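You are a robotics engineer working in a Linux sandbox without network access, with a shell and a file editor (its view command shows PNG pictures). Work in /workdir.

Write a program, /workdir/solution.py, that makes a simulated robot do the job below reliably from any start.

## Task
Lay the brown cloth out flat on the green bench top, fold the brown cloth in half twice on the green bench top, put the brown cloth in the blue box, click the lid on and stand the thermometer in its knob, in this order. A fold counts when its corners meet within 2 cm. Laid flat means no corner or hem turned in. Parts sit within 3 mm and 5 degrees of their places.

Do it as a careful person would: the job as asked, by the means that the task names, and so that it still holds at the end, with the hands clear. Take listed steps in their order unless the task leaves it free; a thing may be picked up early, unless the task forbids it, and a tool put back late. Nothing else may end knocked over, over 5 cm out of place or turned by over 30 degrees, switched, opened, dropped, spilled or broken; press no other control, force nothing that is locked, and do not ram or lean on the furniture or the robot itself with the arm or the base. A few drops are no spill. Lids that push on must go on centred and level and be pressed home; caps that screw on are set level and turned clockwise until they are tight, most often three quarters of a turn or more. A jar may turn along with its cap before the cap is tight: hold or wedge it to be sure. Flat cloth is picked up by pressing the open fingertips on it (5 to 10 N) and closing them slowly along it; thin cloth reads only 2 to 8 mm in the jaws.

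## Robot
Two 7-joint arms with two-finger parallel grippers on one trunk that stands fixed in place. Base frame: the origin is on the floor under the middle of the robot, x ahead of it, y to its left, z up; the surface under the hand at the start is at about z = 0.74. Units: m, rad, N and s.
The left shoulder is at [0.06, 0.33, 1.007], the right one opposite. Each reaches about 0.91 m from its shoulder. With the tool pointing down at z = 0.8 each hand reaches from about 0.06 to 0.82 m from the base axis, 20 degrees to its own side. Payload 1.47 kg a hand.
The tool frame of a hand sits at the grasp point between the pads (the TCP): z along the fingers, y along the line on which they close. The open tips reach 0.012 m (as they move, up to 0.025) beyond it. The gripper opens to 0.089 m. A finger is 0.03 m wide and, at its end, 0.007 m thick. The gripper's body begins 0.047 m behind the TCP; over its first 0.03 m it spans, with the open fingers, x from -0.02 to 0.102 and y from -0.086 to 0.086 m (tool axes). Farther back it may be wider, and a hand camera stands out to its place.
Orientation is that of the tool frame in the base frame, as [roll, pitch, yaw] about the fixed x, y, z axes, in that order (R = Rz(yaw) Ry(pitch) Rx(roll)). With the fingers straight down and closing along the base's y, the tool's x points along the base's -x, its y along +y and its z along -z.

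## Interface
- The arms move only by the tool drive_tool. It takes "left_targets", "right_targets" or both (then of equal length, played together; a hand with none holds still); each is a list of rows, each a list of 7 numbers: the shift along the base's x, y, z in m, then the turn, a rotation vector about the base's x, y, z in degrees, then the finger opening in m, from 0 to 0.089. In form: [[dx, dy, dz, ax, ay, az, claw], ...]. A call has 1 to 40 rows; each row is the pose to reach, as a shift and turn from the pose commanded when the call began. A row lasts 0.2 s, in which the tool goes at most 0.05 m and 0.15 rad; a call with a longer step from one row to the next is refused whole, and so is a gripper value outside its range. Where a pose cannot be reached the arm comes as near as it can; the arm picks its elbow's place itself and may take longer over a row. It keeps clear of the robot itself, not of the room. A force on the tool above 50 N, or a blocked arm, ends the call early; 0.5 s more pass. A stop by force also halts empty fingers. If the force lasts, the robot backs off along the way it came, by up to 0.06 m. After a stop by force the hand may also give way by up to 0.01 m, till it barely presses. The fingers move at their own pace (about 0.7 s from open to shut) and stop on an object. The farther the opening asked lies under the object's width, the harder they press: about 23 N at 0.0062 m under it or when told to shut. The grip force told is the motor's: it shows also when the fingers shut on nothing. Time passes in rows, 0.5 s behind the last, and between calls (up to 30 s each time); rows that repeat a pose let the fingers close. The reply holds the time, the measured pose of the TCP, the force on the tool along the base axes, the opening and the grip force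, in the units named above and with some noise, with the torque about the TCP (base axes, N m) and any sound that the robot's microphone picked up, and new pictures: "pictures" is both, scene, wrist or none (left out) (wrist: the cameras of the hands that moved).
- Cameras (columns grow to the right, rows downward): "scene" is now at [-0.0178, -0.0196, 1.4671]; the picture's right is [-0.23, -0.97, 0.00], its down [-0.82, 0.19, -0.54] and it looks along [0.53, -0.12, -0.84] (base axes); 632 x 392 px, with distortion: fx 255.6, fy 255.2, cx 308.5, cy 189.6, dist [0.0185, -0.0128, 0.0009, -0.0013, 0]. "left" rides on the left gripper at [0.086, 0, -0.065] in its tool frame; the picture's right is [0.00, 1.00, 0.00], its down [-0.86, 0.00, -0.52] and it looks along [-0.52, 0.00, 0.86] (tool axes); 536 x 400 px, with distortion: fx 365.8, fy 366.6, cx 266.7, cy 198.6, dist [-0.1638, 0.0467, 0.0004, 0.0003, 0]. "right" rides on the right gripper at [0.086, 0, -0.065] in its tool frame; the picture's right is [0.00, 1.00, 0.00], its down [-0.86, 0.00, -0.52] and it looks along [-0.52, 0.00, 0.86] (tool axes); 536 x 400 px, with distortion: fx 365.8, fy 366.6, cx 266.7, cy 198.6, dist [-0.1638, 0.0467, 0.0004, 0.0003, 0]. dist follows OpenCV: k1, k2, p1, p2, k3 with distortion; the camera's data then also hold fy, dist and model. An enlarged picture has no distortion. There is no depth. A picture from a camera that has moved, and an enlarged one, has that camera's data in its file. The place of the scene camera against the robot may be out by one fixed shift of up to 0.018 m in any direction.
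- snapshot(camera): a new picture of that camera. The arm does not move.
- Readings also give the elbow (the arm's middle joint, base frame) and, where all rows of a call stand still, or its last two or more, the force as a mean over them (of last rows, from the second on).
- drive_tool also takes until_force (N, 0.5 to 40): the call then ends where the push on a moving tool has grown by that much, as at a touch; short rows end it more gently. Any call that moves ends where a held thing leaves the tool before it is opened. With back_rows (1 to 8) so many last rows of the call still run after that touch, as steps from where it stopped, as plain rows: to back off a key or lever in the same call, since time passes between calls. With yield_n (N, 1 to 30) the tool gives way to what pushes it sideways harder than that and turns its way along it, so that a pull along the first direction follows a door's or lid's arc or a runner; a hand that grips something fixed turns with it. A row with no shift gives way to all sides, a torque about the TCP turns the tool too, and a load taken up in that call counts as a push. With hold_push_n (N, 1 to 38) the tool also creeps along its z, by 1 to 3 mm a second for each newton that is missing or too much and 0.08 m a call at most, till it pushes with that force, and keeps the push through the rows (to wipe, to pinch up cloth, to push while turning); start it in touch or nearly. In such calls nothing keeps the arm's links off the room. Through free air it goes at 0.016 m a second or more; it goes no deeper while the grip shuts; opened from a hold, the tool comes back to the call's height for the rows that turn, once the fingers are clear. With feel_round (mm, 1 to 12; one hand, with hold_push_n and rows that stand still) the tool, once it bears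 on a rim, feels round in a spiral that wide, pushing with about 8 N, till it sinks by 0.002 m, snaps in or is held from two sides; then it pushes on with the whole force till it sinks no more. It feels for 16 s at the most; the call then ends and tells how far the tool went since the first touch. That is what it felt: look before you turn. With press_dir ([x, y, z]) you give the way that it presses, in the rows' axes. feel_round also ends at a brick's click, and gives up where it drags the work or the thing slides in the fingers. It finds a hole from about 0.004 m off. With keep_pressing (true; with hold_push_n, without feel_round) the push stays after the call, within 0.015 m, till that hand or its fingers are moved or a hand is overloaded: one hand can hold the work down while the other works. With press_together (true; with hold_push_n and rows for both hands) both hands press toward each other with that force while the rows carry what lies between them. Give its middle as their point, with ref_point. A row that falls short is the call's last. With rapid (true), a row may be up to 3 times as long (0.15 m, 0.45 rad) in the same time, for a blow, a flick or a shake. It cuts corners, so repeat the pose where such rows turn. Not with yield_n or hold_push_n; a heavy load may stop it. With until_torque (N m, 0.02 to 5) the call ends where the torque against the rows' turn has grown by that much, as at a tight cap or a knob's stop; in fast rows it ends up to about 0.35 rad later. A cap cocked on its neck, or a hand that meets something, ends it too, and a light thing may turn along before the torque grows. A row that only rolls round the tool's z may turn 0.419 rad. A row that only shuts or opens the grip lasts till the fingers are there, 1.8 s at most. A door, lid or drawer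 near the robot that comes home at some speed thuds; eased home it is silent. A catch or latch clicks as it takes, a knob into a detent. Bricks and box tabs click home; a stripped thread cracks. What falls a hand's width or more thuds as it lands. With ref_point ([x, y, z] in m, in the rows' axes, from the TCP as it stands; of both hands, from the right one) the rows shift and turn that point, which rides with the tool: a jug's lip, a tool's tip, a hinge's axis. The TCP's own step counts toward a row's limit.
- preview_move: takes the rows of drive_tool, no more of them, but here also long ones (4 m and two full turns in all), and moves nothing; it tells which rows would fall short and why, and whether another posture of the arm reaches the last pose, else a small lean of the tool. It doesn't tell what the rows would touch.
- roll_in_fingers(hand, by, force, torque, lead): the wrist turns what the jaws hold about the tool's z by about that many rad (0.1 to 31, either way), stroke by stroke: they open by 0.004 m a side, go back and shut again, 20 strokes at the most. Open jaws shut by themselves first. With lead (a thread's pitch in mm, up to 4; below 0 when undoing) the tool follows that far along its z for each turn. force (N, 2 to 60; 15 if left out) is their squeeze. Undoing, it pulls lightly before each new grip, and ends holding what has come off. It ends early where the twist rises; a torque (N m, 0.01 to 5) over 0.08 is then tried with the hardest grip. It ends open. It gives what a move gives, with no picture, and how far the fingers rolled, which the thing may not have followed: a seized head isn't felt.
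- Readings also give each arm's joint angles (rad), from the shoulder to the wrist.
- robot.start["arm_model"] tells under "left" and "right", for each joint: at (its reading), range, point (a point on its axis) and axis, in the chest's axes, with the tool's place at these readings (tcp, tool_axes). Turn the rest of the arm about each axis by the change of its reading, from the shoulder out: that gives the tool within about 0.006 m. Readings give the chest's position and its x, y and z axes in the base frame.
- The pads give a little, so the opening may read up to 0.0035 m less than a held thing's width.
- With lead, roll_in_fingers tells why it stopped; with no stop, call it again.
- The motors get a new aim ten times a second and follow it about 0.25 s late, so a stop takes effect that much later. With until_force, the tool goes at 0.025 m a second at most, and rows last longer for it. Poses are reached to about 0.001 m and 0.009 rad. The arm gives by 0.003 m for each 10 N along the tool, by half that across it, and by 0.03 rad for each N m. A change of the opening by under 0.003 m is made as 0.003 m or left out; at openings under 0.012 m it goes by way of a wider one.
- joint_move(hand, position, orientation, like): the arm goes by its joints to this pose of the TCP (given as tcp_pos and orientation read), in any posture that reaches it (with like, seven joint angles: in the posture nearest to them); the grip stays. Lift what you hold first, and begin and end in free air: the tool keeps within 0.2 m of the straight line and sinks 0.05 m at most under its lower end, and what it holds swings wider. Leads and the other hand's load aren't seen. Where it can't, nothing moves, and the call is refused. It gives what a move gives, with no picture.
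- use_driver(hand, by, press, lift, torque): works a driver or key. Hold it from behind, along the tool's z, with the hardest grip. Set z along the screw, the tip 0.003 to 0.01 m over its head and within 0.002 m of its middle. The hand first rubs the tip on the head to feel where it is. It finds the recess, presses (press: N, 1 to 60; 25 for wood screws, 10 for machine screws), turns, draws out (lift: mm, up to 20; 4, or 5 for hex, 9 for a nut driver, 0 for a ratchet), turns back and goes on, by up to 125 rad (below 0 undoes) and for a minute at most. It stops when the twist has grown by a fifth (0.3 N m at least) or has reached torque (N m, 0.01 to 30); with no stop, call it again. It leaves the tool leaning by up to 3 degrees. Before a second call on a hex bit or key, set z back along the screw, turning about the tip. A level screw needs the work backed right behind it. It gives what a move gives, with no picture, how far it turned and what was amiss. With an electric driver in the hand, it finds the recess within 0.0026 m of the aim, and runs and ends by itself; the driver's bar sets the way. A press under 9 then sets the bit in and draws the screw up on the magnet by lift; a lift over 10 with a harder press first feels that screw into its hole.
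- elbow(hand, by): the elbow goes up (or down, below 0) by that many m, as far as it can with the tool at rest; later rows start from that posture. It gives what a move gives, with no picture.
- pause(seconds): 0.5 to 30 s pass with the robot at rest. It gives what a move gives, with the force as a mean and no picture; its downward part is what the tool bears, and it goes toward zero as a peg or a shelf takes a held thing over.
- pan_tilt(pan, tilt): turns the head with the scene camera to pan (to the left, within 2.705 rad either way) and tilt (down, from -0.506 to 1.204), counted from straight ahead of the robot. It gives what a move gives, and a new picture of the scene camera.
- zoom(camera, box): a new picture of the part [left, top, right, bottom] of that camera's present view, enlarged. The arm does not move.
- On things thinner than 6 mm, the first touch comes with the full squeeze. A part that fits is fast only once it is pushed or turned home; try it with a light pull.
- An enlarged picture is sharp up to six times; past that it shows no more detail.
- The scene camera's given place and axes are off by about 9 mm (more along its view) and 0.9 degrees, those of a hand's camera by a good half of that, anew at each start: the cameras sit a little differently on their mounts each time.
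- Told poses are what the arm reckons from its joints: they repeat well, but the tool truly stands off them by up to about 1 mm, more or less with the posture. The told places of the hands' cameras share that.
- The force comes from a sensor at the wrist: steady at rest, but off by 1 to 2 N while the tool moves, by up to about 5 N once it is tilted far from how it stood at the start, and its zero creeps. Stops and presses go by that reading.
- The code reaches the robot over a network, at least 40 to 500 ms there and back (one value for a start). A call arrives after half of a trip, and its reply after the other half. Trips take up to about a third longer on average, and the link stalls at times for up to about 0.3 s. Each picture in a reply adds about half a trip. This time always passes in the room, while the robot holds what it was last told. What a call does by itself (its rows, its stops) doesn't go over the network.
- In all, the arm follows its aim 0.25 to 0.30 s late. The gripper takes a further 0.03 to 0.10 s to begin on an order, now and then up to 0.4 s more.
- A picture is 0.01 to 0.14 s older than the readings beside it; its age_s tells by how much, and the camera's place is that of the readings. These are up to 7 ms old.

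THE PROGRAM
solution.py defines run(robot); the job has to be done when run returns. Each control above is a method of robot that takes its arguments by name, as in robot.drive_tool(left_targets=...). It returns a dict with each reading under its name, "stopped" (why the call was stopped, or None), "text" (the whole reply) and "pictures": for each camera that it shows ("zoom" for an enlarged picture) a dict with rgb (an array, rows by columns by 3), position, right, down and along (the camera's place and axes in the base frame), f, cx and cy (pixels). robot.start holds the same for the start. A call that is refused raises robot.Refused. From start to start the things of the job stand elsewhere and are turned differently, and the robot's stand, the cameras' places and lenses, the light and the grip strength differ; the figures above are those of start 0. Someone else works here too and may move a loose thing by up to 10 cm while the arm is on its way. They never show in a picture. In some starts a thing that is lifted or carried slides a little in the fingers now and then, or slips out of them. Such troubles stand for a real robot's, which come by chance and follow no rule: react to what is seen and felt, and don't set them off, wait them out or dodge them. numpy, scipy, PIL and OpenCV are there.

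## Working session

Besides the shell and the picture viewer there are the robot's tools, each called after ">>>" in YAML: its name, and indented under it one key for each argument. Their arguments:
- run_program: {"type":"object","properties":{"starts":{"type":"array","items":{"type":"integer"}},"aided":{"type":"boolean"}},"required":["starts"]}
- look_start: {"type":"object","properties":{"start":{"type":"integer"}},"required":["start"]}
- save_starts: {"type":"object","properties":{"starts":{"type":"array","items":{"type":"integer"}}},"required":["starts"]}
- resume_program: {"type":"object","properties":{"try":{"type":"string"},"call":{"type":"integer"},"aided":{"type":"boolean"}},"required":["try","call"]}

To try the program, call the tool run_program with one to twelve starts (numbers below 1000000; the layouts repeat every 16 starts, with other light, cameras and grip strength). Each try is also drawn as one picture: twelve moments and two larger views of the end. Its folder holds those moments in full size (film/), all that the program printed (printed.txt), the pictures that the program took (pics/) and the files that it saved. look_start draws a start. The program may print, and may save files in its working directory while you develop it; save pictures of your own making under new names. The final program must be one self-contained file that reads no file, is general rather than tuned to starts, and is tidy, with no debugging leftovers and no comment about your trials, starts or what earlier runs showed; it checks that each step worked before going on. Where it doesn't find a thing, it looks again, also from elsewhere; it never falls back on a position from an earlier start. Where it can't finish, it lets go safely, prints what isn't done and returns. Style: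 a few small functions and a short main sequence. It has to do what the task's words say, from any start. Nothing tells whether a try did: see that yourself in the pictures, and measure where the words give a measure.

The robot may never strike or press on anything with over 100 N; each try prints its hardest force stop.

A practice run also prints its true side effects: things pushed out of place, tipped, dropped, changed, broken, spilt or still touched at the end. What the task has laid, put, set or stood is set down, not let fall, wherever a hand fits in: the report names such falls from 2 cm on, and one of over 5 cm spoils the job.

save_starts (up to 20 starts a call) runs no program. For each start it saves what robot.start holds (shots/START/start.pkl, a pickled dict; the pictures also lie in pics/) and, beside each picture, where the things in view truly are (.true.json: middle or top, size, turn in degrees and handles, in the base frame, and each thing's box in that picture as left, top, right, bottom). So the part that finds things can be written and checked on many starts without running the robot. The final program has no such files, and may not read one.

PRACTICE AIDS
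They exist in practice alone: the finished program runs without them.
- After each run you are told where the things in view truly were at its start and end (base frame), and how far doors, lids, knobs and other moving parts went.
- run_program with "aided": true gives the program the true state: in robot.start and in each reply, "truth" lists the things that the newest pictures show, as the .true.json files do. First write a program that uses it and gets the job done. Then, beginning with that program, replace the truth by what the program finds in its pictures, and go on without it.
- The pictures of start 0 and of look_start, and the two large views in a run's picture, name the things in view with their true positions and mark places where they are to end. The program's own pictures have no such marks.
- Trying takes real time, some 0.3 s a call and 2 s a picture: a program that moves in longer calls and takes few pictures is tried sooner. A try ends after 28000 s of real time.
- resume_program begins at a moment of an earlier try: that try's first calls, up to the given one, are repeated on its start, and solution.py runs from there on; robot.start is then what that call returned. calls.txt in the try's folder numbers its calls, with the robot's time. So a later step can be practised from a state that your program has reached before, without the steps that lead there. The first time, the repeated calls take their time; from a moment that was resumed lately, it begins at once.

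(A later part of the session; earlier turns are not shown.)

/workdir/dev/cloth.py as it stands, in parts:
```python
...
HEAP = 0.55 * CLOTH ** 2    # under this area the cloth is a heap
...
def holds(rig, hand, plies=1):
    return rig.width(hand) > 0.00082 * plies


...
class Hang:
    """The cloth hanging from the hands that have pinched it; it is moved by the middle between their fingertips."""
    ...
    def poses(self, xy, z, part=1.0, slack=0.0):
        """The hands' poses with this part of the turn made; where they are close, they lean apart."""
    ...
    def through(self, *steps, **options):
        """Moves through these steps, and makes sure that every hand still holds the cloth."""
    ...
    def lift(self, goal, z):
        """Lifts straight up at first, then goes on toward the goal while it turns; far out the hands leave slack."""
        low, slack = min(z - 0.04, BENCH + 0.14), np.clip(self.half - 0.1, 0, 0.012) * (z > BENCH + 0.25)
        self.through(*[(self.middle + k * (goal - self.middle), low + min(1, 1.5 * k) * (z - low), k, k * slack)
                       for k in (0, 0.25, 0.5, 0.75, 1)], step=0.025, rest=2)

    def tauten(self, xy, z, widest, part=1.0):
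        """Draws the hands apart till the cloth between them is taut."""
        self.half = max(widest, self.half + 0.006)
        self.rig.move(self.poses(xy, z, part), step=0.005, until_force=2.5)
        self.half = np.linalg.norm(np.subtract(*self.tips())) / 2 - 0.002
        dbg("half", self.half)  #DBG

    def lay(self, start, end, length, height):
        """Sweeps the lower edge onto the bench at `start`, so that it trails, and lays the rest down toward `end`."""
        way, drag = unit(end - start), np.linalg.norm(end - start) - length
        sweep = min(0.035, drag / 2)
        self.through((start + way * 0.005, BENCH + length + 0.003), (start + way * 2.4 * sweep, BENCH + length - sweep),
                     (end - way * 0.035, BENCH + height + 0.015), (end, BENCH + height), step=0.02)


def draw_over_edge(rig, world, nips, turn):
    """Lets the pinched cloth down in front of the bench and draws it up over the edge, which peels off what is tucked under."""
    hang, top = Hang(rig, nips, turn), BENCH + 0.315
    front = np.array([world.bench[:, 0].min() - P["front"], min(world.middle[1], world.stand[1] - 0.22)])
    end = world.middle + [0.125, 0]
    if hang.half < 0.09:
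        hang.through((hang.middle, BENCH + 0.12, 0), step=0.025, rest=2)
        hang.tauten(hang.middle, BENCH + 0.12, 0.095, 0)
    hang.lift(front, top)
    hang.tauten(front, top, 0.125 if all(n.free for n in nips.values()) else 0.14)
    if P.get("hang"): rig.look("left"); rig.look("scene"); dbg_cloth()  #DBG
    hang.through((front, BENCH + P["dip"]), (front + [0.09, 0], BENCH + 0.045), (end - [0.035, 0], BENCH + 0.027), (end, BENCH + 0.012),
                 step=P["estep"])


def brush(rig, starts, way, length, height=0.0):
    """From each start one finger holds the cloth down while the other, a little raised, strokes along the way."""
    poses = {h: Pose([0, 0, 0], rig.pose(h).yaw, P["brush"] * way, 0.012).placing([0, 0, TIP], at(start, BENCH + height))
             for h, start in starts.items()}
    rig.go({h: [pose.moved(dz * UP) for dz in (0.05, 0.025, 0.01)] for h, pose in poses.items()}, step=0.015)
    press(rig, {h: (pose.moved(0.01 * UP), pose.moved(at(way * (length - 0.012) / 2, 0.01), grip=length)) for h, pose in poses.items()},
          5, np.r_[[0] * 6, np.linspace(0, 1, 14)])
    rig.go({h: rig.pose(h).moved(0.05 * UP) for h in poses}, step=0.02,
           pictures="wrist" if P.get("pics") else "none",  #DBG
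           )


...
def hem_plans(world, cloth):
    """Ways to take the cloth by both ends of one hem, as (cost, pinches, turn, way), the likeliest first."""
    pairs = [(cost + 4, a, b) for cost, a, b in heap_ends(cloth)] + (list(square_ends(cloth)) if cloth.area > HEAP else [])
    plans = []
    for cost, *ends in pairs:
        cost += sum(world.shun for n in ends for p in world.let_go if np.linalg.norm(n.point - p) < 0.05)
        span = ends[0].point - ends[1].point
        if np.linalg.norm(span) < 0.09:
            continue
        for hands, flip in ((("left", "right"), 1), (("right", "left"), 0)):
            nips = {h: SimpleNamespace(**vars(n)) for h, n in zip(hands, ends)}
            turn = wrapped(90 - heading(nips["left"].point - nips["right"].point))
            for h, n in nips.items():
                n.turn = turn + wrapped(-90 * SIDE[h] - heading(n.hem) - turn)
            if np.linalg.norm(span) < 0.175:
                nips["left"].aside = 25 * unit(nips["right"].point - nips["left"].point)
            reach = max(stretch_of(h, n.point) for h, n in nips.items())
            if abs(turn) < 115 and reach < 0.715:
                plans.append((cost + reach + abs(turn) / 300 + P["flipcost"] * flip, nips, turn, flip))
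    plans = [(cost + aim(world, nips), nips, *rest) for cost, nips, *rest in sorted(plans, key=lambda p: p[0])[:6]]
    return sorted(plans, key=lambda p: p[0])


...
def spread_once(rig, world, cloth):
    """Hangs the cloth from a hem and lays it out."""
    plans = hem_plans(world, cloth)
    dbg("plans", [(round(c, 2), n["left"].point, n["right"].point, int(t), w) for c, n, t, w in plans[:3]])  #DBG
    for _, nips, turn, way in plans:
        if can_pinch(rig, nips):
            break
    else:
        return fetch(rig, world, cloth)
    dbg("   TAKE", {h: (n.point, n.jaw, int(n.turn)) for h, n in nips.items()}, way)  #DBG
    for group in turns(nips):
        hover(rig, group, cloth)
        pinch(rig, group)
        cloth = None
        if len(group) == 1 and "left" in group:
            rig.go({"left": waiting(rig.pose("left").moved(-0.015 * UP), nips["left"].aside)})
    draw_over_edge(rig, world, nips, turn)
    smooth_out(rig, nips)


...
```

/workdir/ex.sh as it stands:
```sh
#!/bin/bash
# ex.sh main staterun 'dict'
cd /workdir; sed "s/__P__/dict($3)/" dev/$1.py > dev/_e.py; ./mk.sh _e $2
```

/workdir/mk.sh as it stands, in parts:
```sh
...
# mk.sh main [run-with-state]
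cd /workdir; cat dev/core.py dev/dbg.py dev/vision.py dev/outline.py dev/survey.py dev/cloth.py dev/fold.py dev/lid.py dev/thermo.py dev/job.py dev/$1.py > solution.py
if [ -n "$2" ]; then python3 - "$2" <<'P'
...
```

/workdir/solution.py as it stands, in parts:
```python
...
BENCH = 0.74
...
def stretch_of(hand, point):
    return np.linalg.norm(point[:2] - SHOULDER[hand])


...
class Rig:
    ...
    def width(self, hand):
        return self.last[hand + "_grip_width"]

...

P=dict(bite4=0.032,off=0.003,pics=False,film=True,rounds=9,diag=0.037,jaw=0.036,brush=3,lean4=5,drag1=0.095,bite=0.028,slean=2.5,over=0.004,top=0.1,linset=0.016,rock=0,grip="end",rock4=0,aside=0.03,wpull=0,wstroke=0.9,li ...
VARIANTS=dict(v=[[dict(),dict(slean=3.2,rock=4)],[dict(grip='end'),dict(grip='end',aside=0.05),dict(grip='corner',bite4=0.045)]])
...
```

View /workdir/pics/a.png

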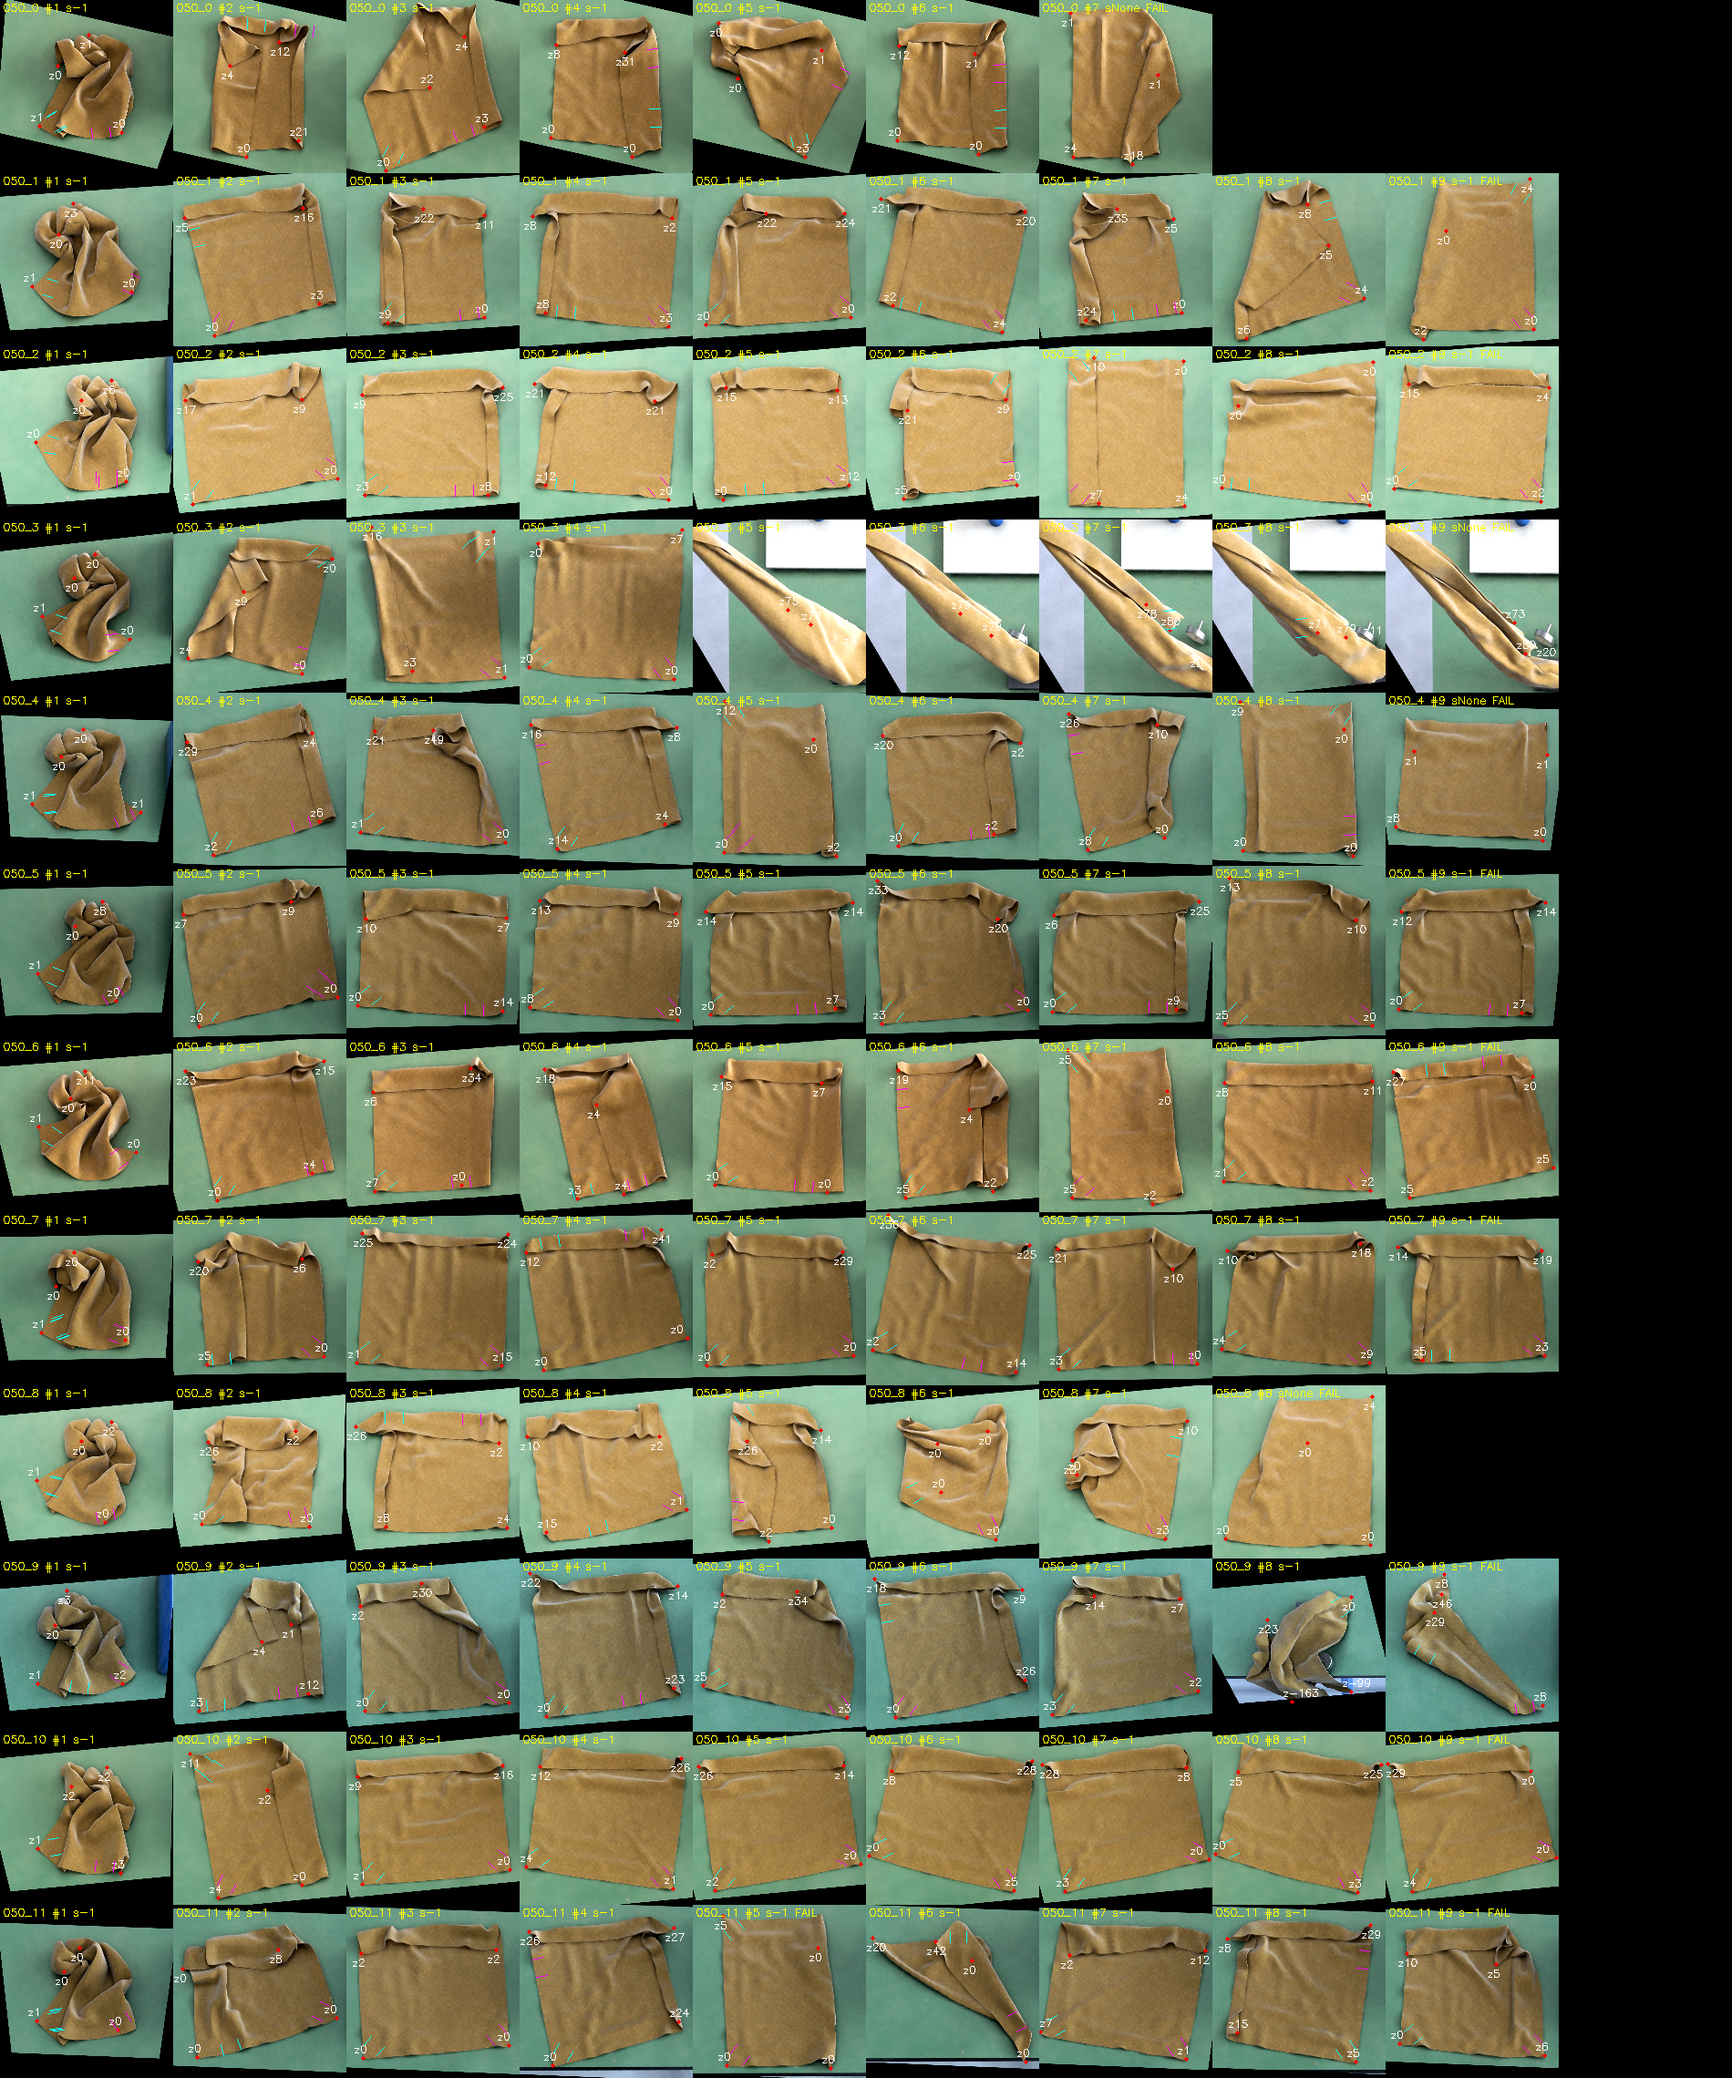

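```bash
cd /workdir && awk '/STAGE/{n++} n==4' runs/050_start3/log.txt | grep -v "^STATE" | cut -c1-260 | head -24; echo ......; awk '/STAGE/{n++} n==7' runs/050_start9/log.txt | grep -v "^STATE" | cut -c1-260 | head -24;  echo ......; awk '/STAGE/{n++} n==5' runs/050_start11/log.txt | grep -v "^STATE" | cut -c1-260 | head -24
```

```text
STAGE -1 real 481
plans [(np.float64(0.77), array([0.4085, 0.2495]), array([ 0.3864, -0.0145]), 4, 1), (np.float64(1.95), array([ 0.6577, -0.0324]), array([ 0.3864, -0.0145]), 93, 0), (np.float64(2.14), array([ 0.3864, -0.0145]), array([ 0.6577, -0.0324]), -86, 1)]
   PREVIEW every row is in reach
   TAKE {'left': (array([0.4085, 0.2495]), 0.036, 4), 'right': (array([ 0.3864, -0.0145]), 0.036, 4)} 1
[126] go<hover<spread_once  t=239.6 | l [0.4084, 0.2498, 0.8046] y129 l[0, 0] F[0.1, -0.3, -0.7] w0.0363 | r [0.386, -0.0145, 0.805] y-140 l[0, 0] F[-0.1, 0.2, -0.1] w0.036
[127] look<hover<spread_once snapshot t=239.6 taken
   stray 0
   TRUE cloth hover  0.93 0.762 d [317, 272, 320, 321, 447, 422]
[128] go<pinch<spread_once  t=241.3 | l [0.4091, 0.2496, 0.7699] y129 l[0, 0] F[0.1, -0.5, -0.4] w0.0363 | r [0.387, -0.0144, 0.77] y-139 l[0, 0] F[0.1, 0.2, 0.3] w0.036
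[129] press<pinch<spread_once  t=243.3 | l [0.4105, 0.2492, 0.766] y129 l[0, 0] F[-1.5, -0.3, 8.7] w0.0363 | r [0.388, -0.0138, 0.7652] y-139 l[0, 0] F[-1.1, -0.7, 8.8] w0.0363
[130] press<pinch<spread_once  t=246.6 | l [0.4216, 0.2358, 0.7662] y129 l[0, 0] F[0.4, 0.9, 6.7] w0.0028 | r [0.4013, -0.0026, 0.7658] y-139 l[0, 0] F[-1.2, -1.3, 8.6] w0.0019
[131] pinch<spread_once<pack_cloth  t=247.9 | l [0.4199, 0.2354, 0.7834] y129 l[0, 0] F[0.5, -0.8, -0.4] w0.0028 | r [0.4006, -0.003, 0.782] y-139 l[0, 0] F[0.0, 0.3, -0.1] w0.0019
[132] go<through<lift  t=252.6 | l [0.2617, 0.1899, 1.0798] y133 l[0, 0] F[0.6, -0.1, -0.4] w0.0028 | r [0.2625, -0.0212, 1.0804] y-136 l[0, 0] F[0.1, 0.3, 0.3] w0.0019
[133] tauten<draw_over_edge<spread_once  t=254.1 | l [0.262, 0.2097, 1.0802] y133 l[0, 0] F[0.0, -1.7, -0.1] w0.0028 | r [0.2624, -0.0401, 1.08] y-135 l[0, 0] F[-0.1, 1.6, 0.3] w0.0019
half 0.12295196896653002
[134] look<draw_over_edge<spread_once snapshot t=254.1 taken
[135] look<draw_over_edge<spread_once snapshot t=254.1 taken
   TRUE cloth  [[0.25, -0.048, 0.759], [0.292, 0.264, 0.804], [0.239, 0.234, 1.078], [0.241, -0.061, 1.07]] 0.14 1.078 d [318, 280, 295, 311, 425, 423]
[136] go<through<draw_over_edge  t=260.4 | l [0.6348, 0.2074, 0.777] y133 l[0, 0] F[0.4, -0.7, -0.2] w0.0028 | r [0.6349, -0.0389, 0.7776] y-135 l[0, 0] F[-0.1, 0.3, 0.9] w0.0019
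[137] go<smooth_out<spread_once  t=263.0 | l [0.6205, 0.2204, 0.7656] y133 l[0, 0] F[0.3, -3.2, 1.2] w0.0363 | r [0.6213, -0.0502, 0.7659] y-135 l[0, 0] F[0.8, 3.0, 3.2] w0.0363
   smooth [np.float64(1.2), np.float64(3.2)]
[138] go<smooth_out<spread_once  t=264.6 | l [0.6207, 0.2223, 0.8249] y133 l[0, 0] F[0.4, -0.7, -0.9] w0.036 | r [0.6212, -0.053, 0.8238] y-135 l[0, 0] F[-0.1, 0.4, 0.2] w0.0363
[139] park<pack_cloth<persist  t=268.5 | l [0.3496, 0.4404, 1.0999] y90 l[0, 0] F[0.1, -0.5, -1.2] w0.0887 q[0.3, -0.6, -0.4, 2.2, -0.3, 1.6, -1.6] | r [0.3494, -0.44, 1.1004] y-90 l[0, 0] F[0.3, 0.7, -0.1] w0.0887 q[-0.2, -0.6, -0.1, 2.2, -0.1, 1.5, -1.9]
[140] reset_posture<park<pack_cloth joint_move t=270.2 | r [0.3497, -0.44, 1.1001] y-90 l[0, 0] F[-0.2, 0.1, 0.2] w0.0887 q[0.6, -0.7, -0.6, 2.1, -0.4, 1.6, -1.5]
......
STAGE -1 real 840
plans [(np.float64(-0.2), array([0.3762, 0.2088]), array([ 0.4219, -0.0549]), -9, 1), (np.float64(3.75), array([ 0.5815, -0.047 ]), array([ 0.4219, -0.0549]), 87, 0), (np.float64(3.84), array([ 0.4219, -0.0549]), array([ 0.5815, -0.047 ]), -92, 1)]
   PREVIEW every row is in reach
   TAKE {'left': (array([0.3762, 0.2088]), 0.036, -10), 'right': (array([ 0.4219, -0.0549]), 0.036, -10)} 1
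[178] go<hover<spread_once  t=357.9 | l [0.376, 0.2088, 0.8064] y141 l[0, 0] F[1.1, -0.1, -0.5] w0.0353 | r [0.4211, -0.0544, 0.805] y-125 l[0, 0] F[0.2, -0.7, 0.3] w0.0363
[179] look<hover<spread_once snapshot t=357.9 taken
   stray 0
   TRUE cloth hover  0.77 0.771 d [202, 323, 267, 186, 374, 301]
[180] go<pinch<spread_once  t=359.9 | l [0.3758, 0.2087, 0.769] y140 l[0, 0] F[0.5, 0.0, -0.6] w0.0353 | r [0.4221, -0.0549, 0.7699] y-126 l[0, 0] F[0.3, -0.5, 0.3] w0.0363
[181] press<pinch<spread_once  t=362.1 | l [0.3772, 0.2084, 0.766] y140 l[0, 0] F[-0.4, 0.4, 6.7] w0.0357 | r [0.4234, -0.0535, 0.7654] y-126 l[0, 0] F[0.3, -1.4, 7.6] w0.0363
[182] press<pinch<spread_once  t=365.5 | l [0.3909, 0.1976, 0.7658] y141 l[1, 0] F[0.4, 1.5, 6.3] w0.0023 | r [0.4333, -0.0398, 0.766] y-126 l[0, 0] F[-0.9, -2.1, 7.6] w0.0023
[183] pinch<spread_once<pack_cloth  t=366.9 | l [0.39, 0.1978, 0.7828] y141 l[0, 0] F[0.8, 0.2, -0.5] w0.0023 | r [0.4326, -0.0409, 0.7815] y-126 l[0, 0] F[0.1, -0.5, 0.0] w0.0023
[184] go<through<lift  t=371.9 | l [0.2075, 0.1889, 1.08] y130 l[0, 0] F[1.1, -0.1, -0.6] w0.0023 | r [0.209, -0.0251, 1.0808] y-136 l[0, 0] F[0.3, -0.4, 0.2] w0.0023
[185] tauten<draw_over_edge<spread_once  t=373.4 | l [0.2074, 0.2069, 1.0793] y130 l[0, 0] F[0.7, -0.8, -0.3] w0.0023 | r [0.2094, -0.0429, 1.0798] y-136 l[0, 0] F[0.0, 0.2, 0.1] w0.0023
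half 0.12294728286485472
[186] look<draw_over_edge<spread_once snapshot t=373.4 taken
[187] look<draw_over_edge<spread_once snapshot t=373.4 taken
   TRUE cloth  [[0.208, -0.054, 0.756], [0.189, -0.063, 1.07], [0.19, 0.231, 1.074], [0.241, 0.236, 0.786]] 0.13 1.074 d [314, 294, 292, 293, 427, 415]
[188] go<through<draw_over_edge  t=380.9 | l [0.635, 0.2059, 0.7771] y131 l[0, 0] F[1.0, -0.4, -0.3] w0.0023 | r [0.6346, -0.041, 0.7767] y-136 l[0, 0] F[-0.1, -0.4, 0.3] w0.0023
[189] go<smooth_out<spread_once  t=383.7 | l [0.6222, 0.2197, 0.7675] y131 l[0, 0] F[1.5, -1.4, 3.2] w0.0363 | r [0.6206, -0.0542, 0.7661] y-136 l[0, 0] F[0.7, 0.6, 2.5] w0.0359
   smooth [np.float64(3.2), np.float64(2.5)]
[190] go<smooth_out<spread_once  t=385.5 | l [0.6215, 0.2207, 0.8249] y131 l[0, 0] F[0.7, -0.4, -0.3] w0.0359 | r [0.6208, -0.0548, 0.8253] y-136 l[0, 0] F[0.0, -0.5, 0.3] w0.0357
[191] park<pack_cloth<persist  t=389.2 | l [0.3495, 0.44, 1.1008] y90 l[0, 0] F[0.6, -0.3, -0.4] w0.0888 q[-0.2, -0.6, -0.1, 2.2, -0.1, 1.5, -1.9] | r [0.349, -0.4402, 1.0996] y-90 l[0, 0] F[0.5, 0.0, 0.2] w0.0888 q[0.2, -0.6, -0.4, 2.2, -0.2, 1.6, -1.7]
[192] reset_posture<park<pack_cloth joint_move t=391.0 | l [0.3501, 0.4394, 1.0996] y90 l[0, 0] F[1.0, 0.0, -0.5] w0.0888 q[0.6, -0.7, -0.6, 2.2, -0.4, 1.6, -1.5]
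......
STAGE -1 real 633
plans [(np.float64(1.04), array([0.661 , 0.1376]), array([0.3872, 0.1247]), 87, 1), (np.float64(4.53), array([0.3872, 0.1247]), array([ 0.3832, -0.0333]), 1, 1), (np.float64(5.48), array([0.661 , 0.1376]), array([ 0.6743, -0.0243]), -4, 0)]
   PREVIEW every row is in reach
   TAKE {'left': (array([0.661 , 0.1376]), 0.036, 88), 'right': (array([0.3872, 0.1247]), 0.036, 88)} 1
[159] go<hover<spread_once  t=285.3 | l [0.6611, 0.1376, 0.8055] y40 l[0, 0] F[0.4, -0.2, -0.2] w0.0361 | r [0.3875, 0.1243, 0.8046] y-224 l[0, 0] F[0.0, -0.2, -0.8] w0.0364
[160] look<hover<spread_once snapshot t=285.3 taken
   stray 0
   TRUE cloth hover  0.72 0.761 d [324, 227, 266, 218, 405, 326]
[161] go<pinch<spread_once  t=287.3 | l [0.6607, 0.1377, 0.7699] y40 l[0, 0] F[0.2, -0.4, 0.4] w0.0361 | r [0.3871, 0.1243, 0.7703] y-224 l[0, 0] F[-0.1, -0.4, -0.6] w0.0364
[162] press<pinch<spread_once  t=289.4 | l [0.6628, 0.1371, 0.7659] y40 l[0, 0] F[-0.4, 0.9, 8.2] w0.0361 | r [0.3879, 0.1262, 0.766] y-224 l[0, 0] F[-1.3, -1.9, 8.7] w0.0367
[163] press<pinch<spread_once  t=292.7 | l [0.6504, 0.1263, 0.7664] y40 l[1, 0] F[1.6, 1.0, 7.6] w0.0028 | r [0.3997, 0.116, 0.7663] y-224 l[0, 0] F[-1.8, 0.6, 8.3] w0.0017
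[164] pinch<spread_once<pack_cloth  t=294.0 | l [0.6469, 0.1264, 0.7799] y40 l[0, 0] F[-0.1, -0.3, -0.1] w0.0028 | r [0.4005, 0.1118, 0.7809] y-224 l[0, 0] F[0.1, 0.0, -0.6] w0.0017
[165] go<through<lift  t=300.1 | l [0.3058, 0.1444, 1.0802] y128 l[0, 0] F[0.5, -0.2, 0.2] w0.0028 | r [0.3079, -0.0744, 1.0791] y-136 l[0, 0] F[-0.3, -0.4, -1.1] w0.0008
FAILED the cloth has slipped out of the fingers
[166] trail_out<put_cloth_down<pack_cloth  t=301.6 | r [0.308, -0.0744, 1.0791] y-136 l[0, 0] F[-0.2, -0.3, -0.8] w0.03
[167] park<trail_out<put_cloth_down  t=304.9 | r [0.3505, -0.439, 1.1002] y-90 l[0, 0] F[-0.2, -0.1, -0.7] w0.0888 q[0.6, -0.7, -0.6, 2.1, -0.4, 1.6, -1.5]
[168] go<through<trail_out  t=313.1 | l [0.3843, -0.1154, 0.7801] y128 l[0, 0] F[0.1, -0.2, 0.7] w0.0028
[169] go<slip_off<trail_out  t=314.6 | l [0.385, -0.1154, 0.7804] y128 l[0, 0] F[0.5, 0.0, 0.0] w0.0176
[170] slip_off<trail_out<put_cloth_down  t=316.5 | l [0.3689, -0.1301, 0.8308] y128 l[0, 0] F[0.6, -0.2, 0.3] w0.0176
[171] park<pack_cloth<persist  t=321.0 | l [0.3506, 0.4399, 1.0992] y90 l[0, 0] F[0.1, -0.1, 0.1] w0.0888 q[0.5, -0.7, -0.6, 2.2, -0.4, 1.6, -1.5] | r [0.3495, -0.4409, 1.1] y-90 l[0, 0] F[0.0, -0.1, -0.6] w0.0888 q[0.6, -0.8, -0.6, 2.1, -0.4, 1.6, -1.5]
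[172] look<see_cloth<pack_cloth snapshot t=321.0 taken
[173] zoom<see_cloth<pack_cloth zoom t=321.0 4.81 times
   TRUE cloth  [[0.338, -0.136, 0.741], [0.56, -0.018, 0.741], [0.593, 0.195, 0.761], [0.567, 0.058, 0.783]] 0.34 0.783 d [251, 216, 141, 303, 418, 87]
   SEEN sides [0.1066 0.118  0.3287 0.4546] blunt 0.0524 dent 0.0472 bulge 0.0740 area 0.344
```

View /workdir/runs/050_start3/film.png

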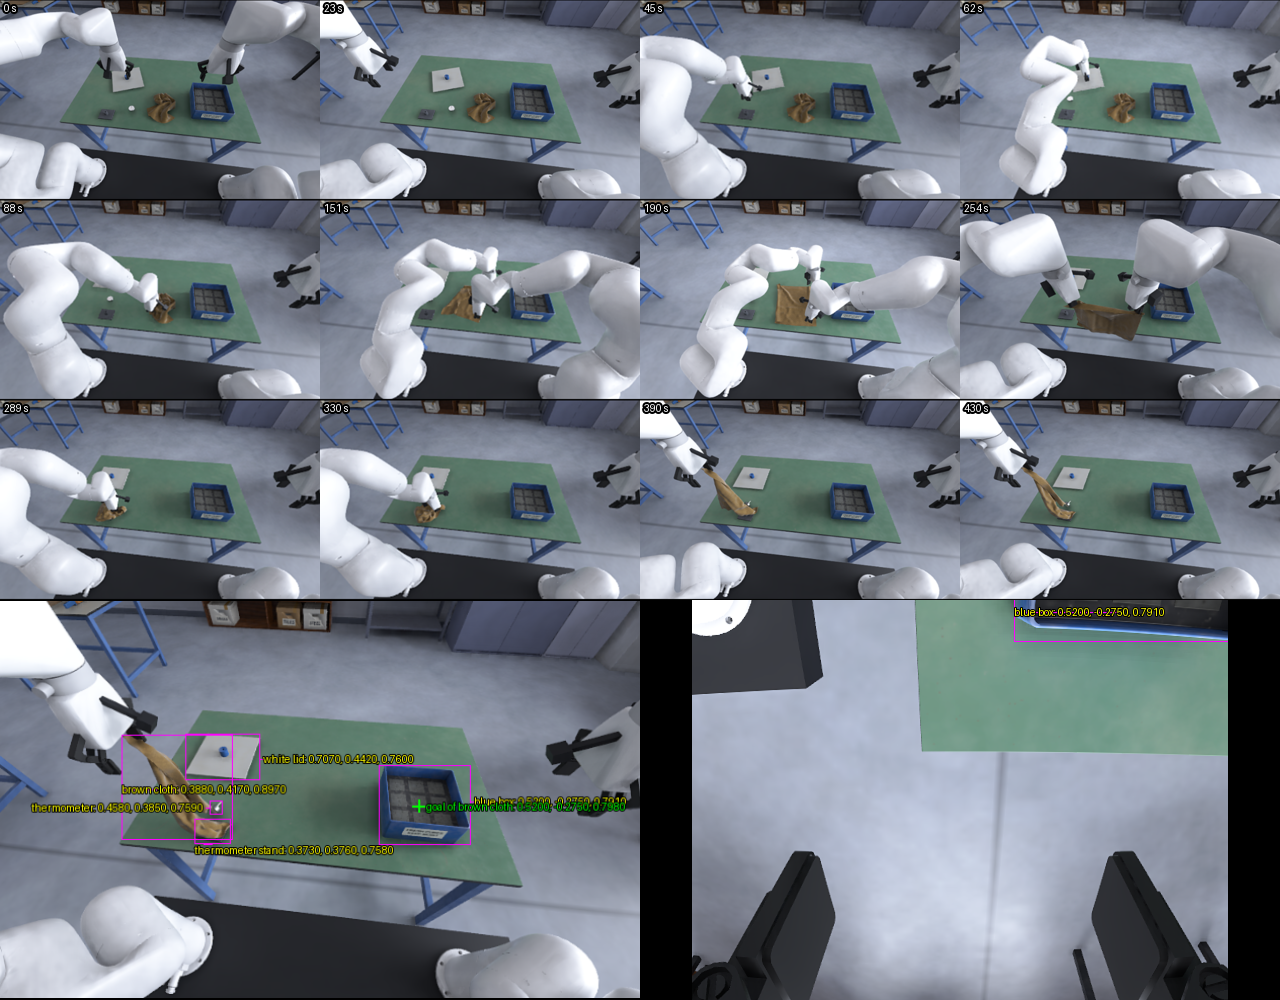

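```bash
cd /workdir && python3 - <<'EOF'
s=open('dev/cloth.py').read()
a=s.index('def draw_over_edge'); b=s.index('def brush(')
s=s[:a]+'''def lay_out(rig, world, nips, turn, over_edge):
    """Lifts the pinched cloth till it hangs, and lays it down toward the robot, or away from it: then it is let down
    in front of the bench first and drawn up over the edge, which peels off what is tucked under."""
    hang, top = Hang(rig, nips, turn), BENCH + 0.315
    end = world.middle + [0.125 if over_edge else -0.125, 0]
    start = np.array([world.bench[:, 0].min() - 0.035, min(end[1], world.stand[1] - 0.22)]) if over_edge else end + [0.39, 0]
    while start[0] > end[0] + 0.31 and any(stretch_of(h, p.pos) > 0.755 for h, p in hang.poses(start, top).items()):
        start[0] -= 0.01
    if hang.half < 0.09:
        hang.through((hang.middle, BENCH + 0.12, 0), step=0.025, rest=2)
        hang.tauten(hang.middle, BENCH + 0.12, 0.095, 0)
    hang.lift(start, top)
    hang.tauten(start, top, 0.125 if all(n.free for n in nips.values()) else 0.14)
    if over_edge:
        hang.through((start, BENCH + 0.1), (start + [0.09, 0], BENCH + 0.045), (end - [0.035, 0], BENCH + 0.027),
                     (end, BENCH + 0.012), step=0.025)
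    else:
        hang.lay(start, end, 0.28, 0.012)


'''+s[b:]
s=s.replace('''        for hands, flip in ((("left", "right"), 1), (("right", "left"), 0)):
''','''        for hands, over_edge in ((("left", "right"), False), (("right", "left"), True)):
''')
s=s.replace("plans.append((cost + reach + abs(turn) / 300 + P[\"flipcost\"] * flip, nips, turn, flip))","plans.append((cost + reach + abs(turn) / 300 - over_edge * (0.5 if cloth.area < HEAP else P[\"edgegain\"]), nips, turn, over_edge))")
s=s.replace("for _, nips, turn, way in plans:","for _, nips, turn, over_edge in plans:").replace("for h, n in nips.items()}, way)  #DBG","for h, n in nips.items()}, over_edge)  #DBG")
s=s.replace("draw_over_edge(rig, world, nips, turn)","lay_out(rig, world, nips, turn, over_edge)")
s=s.replace("return rig.width(hand) > 0.00082 * plies","return rig.width(hand) > 0.0009 * plies")
open('dev/cloth.py','w').write(s)
for m in ('m1','m3'):
    s=open(f'dev/{m}.py').read()
    s=s.replace('front=0.035,dip=0.1,estep=0.025,flipcost=0.5,','edgegain=5,').replace('rounds=9','rounds=11')
    open(f'dev/{m}.py','w').write(s)
EOF
./ex.sh m3 "" "v=[[dict(),dict(slean=3.2,rock=4)],[dict(grip='end'),dict(grip='end',aside=0.05),dict(grip='corner',bite4=0.045)]]" && python3 -m pyflakes solution.py 2>/dev/null | head
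```

```text
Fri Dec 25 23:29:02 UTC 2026
```

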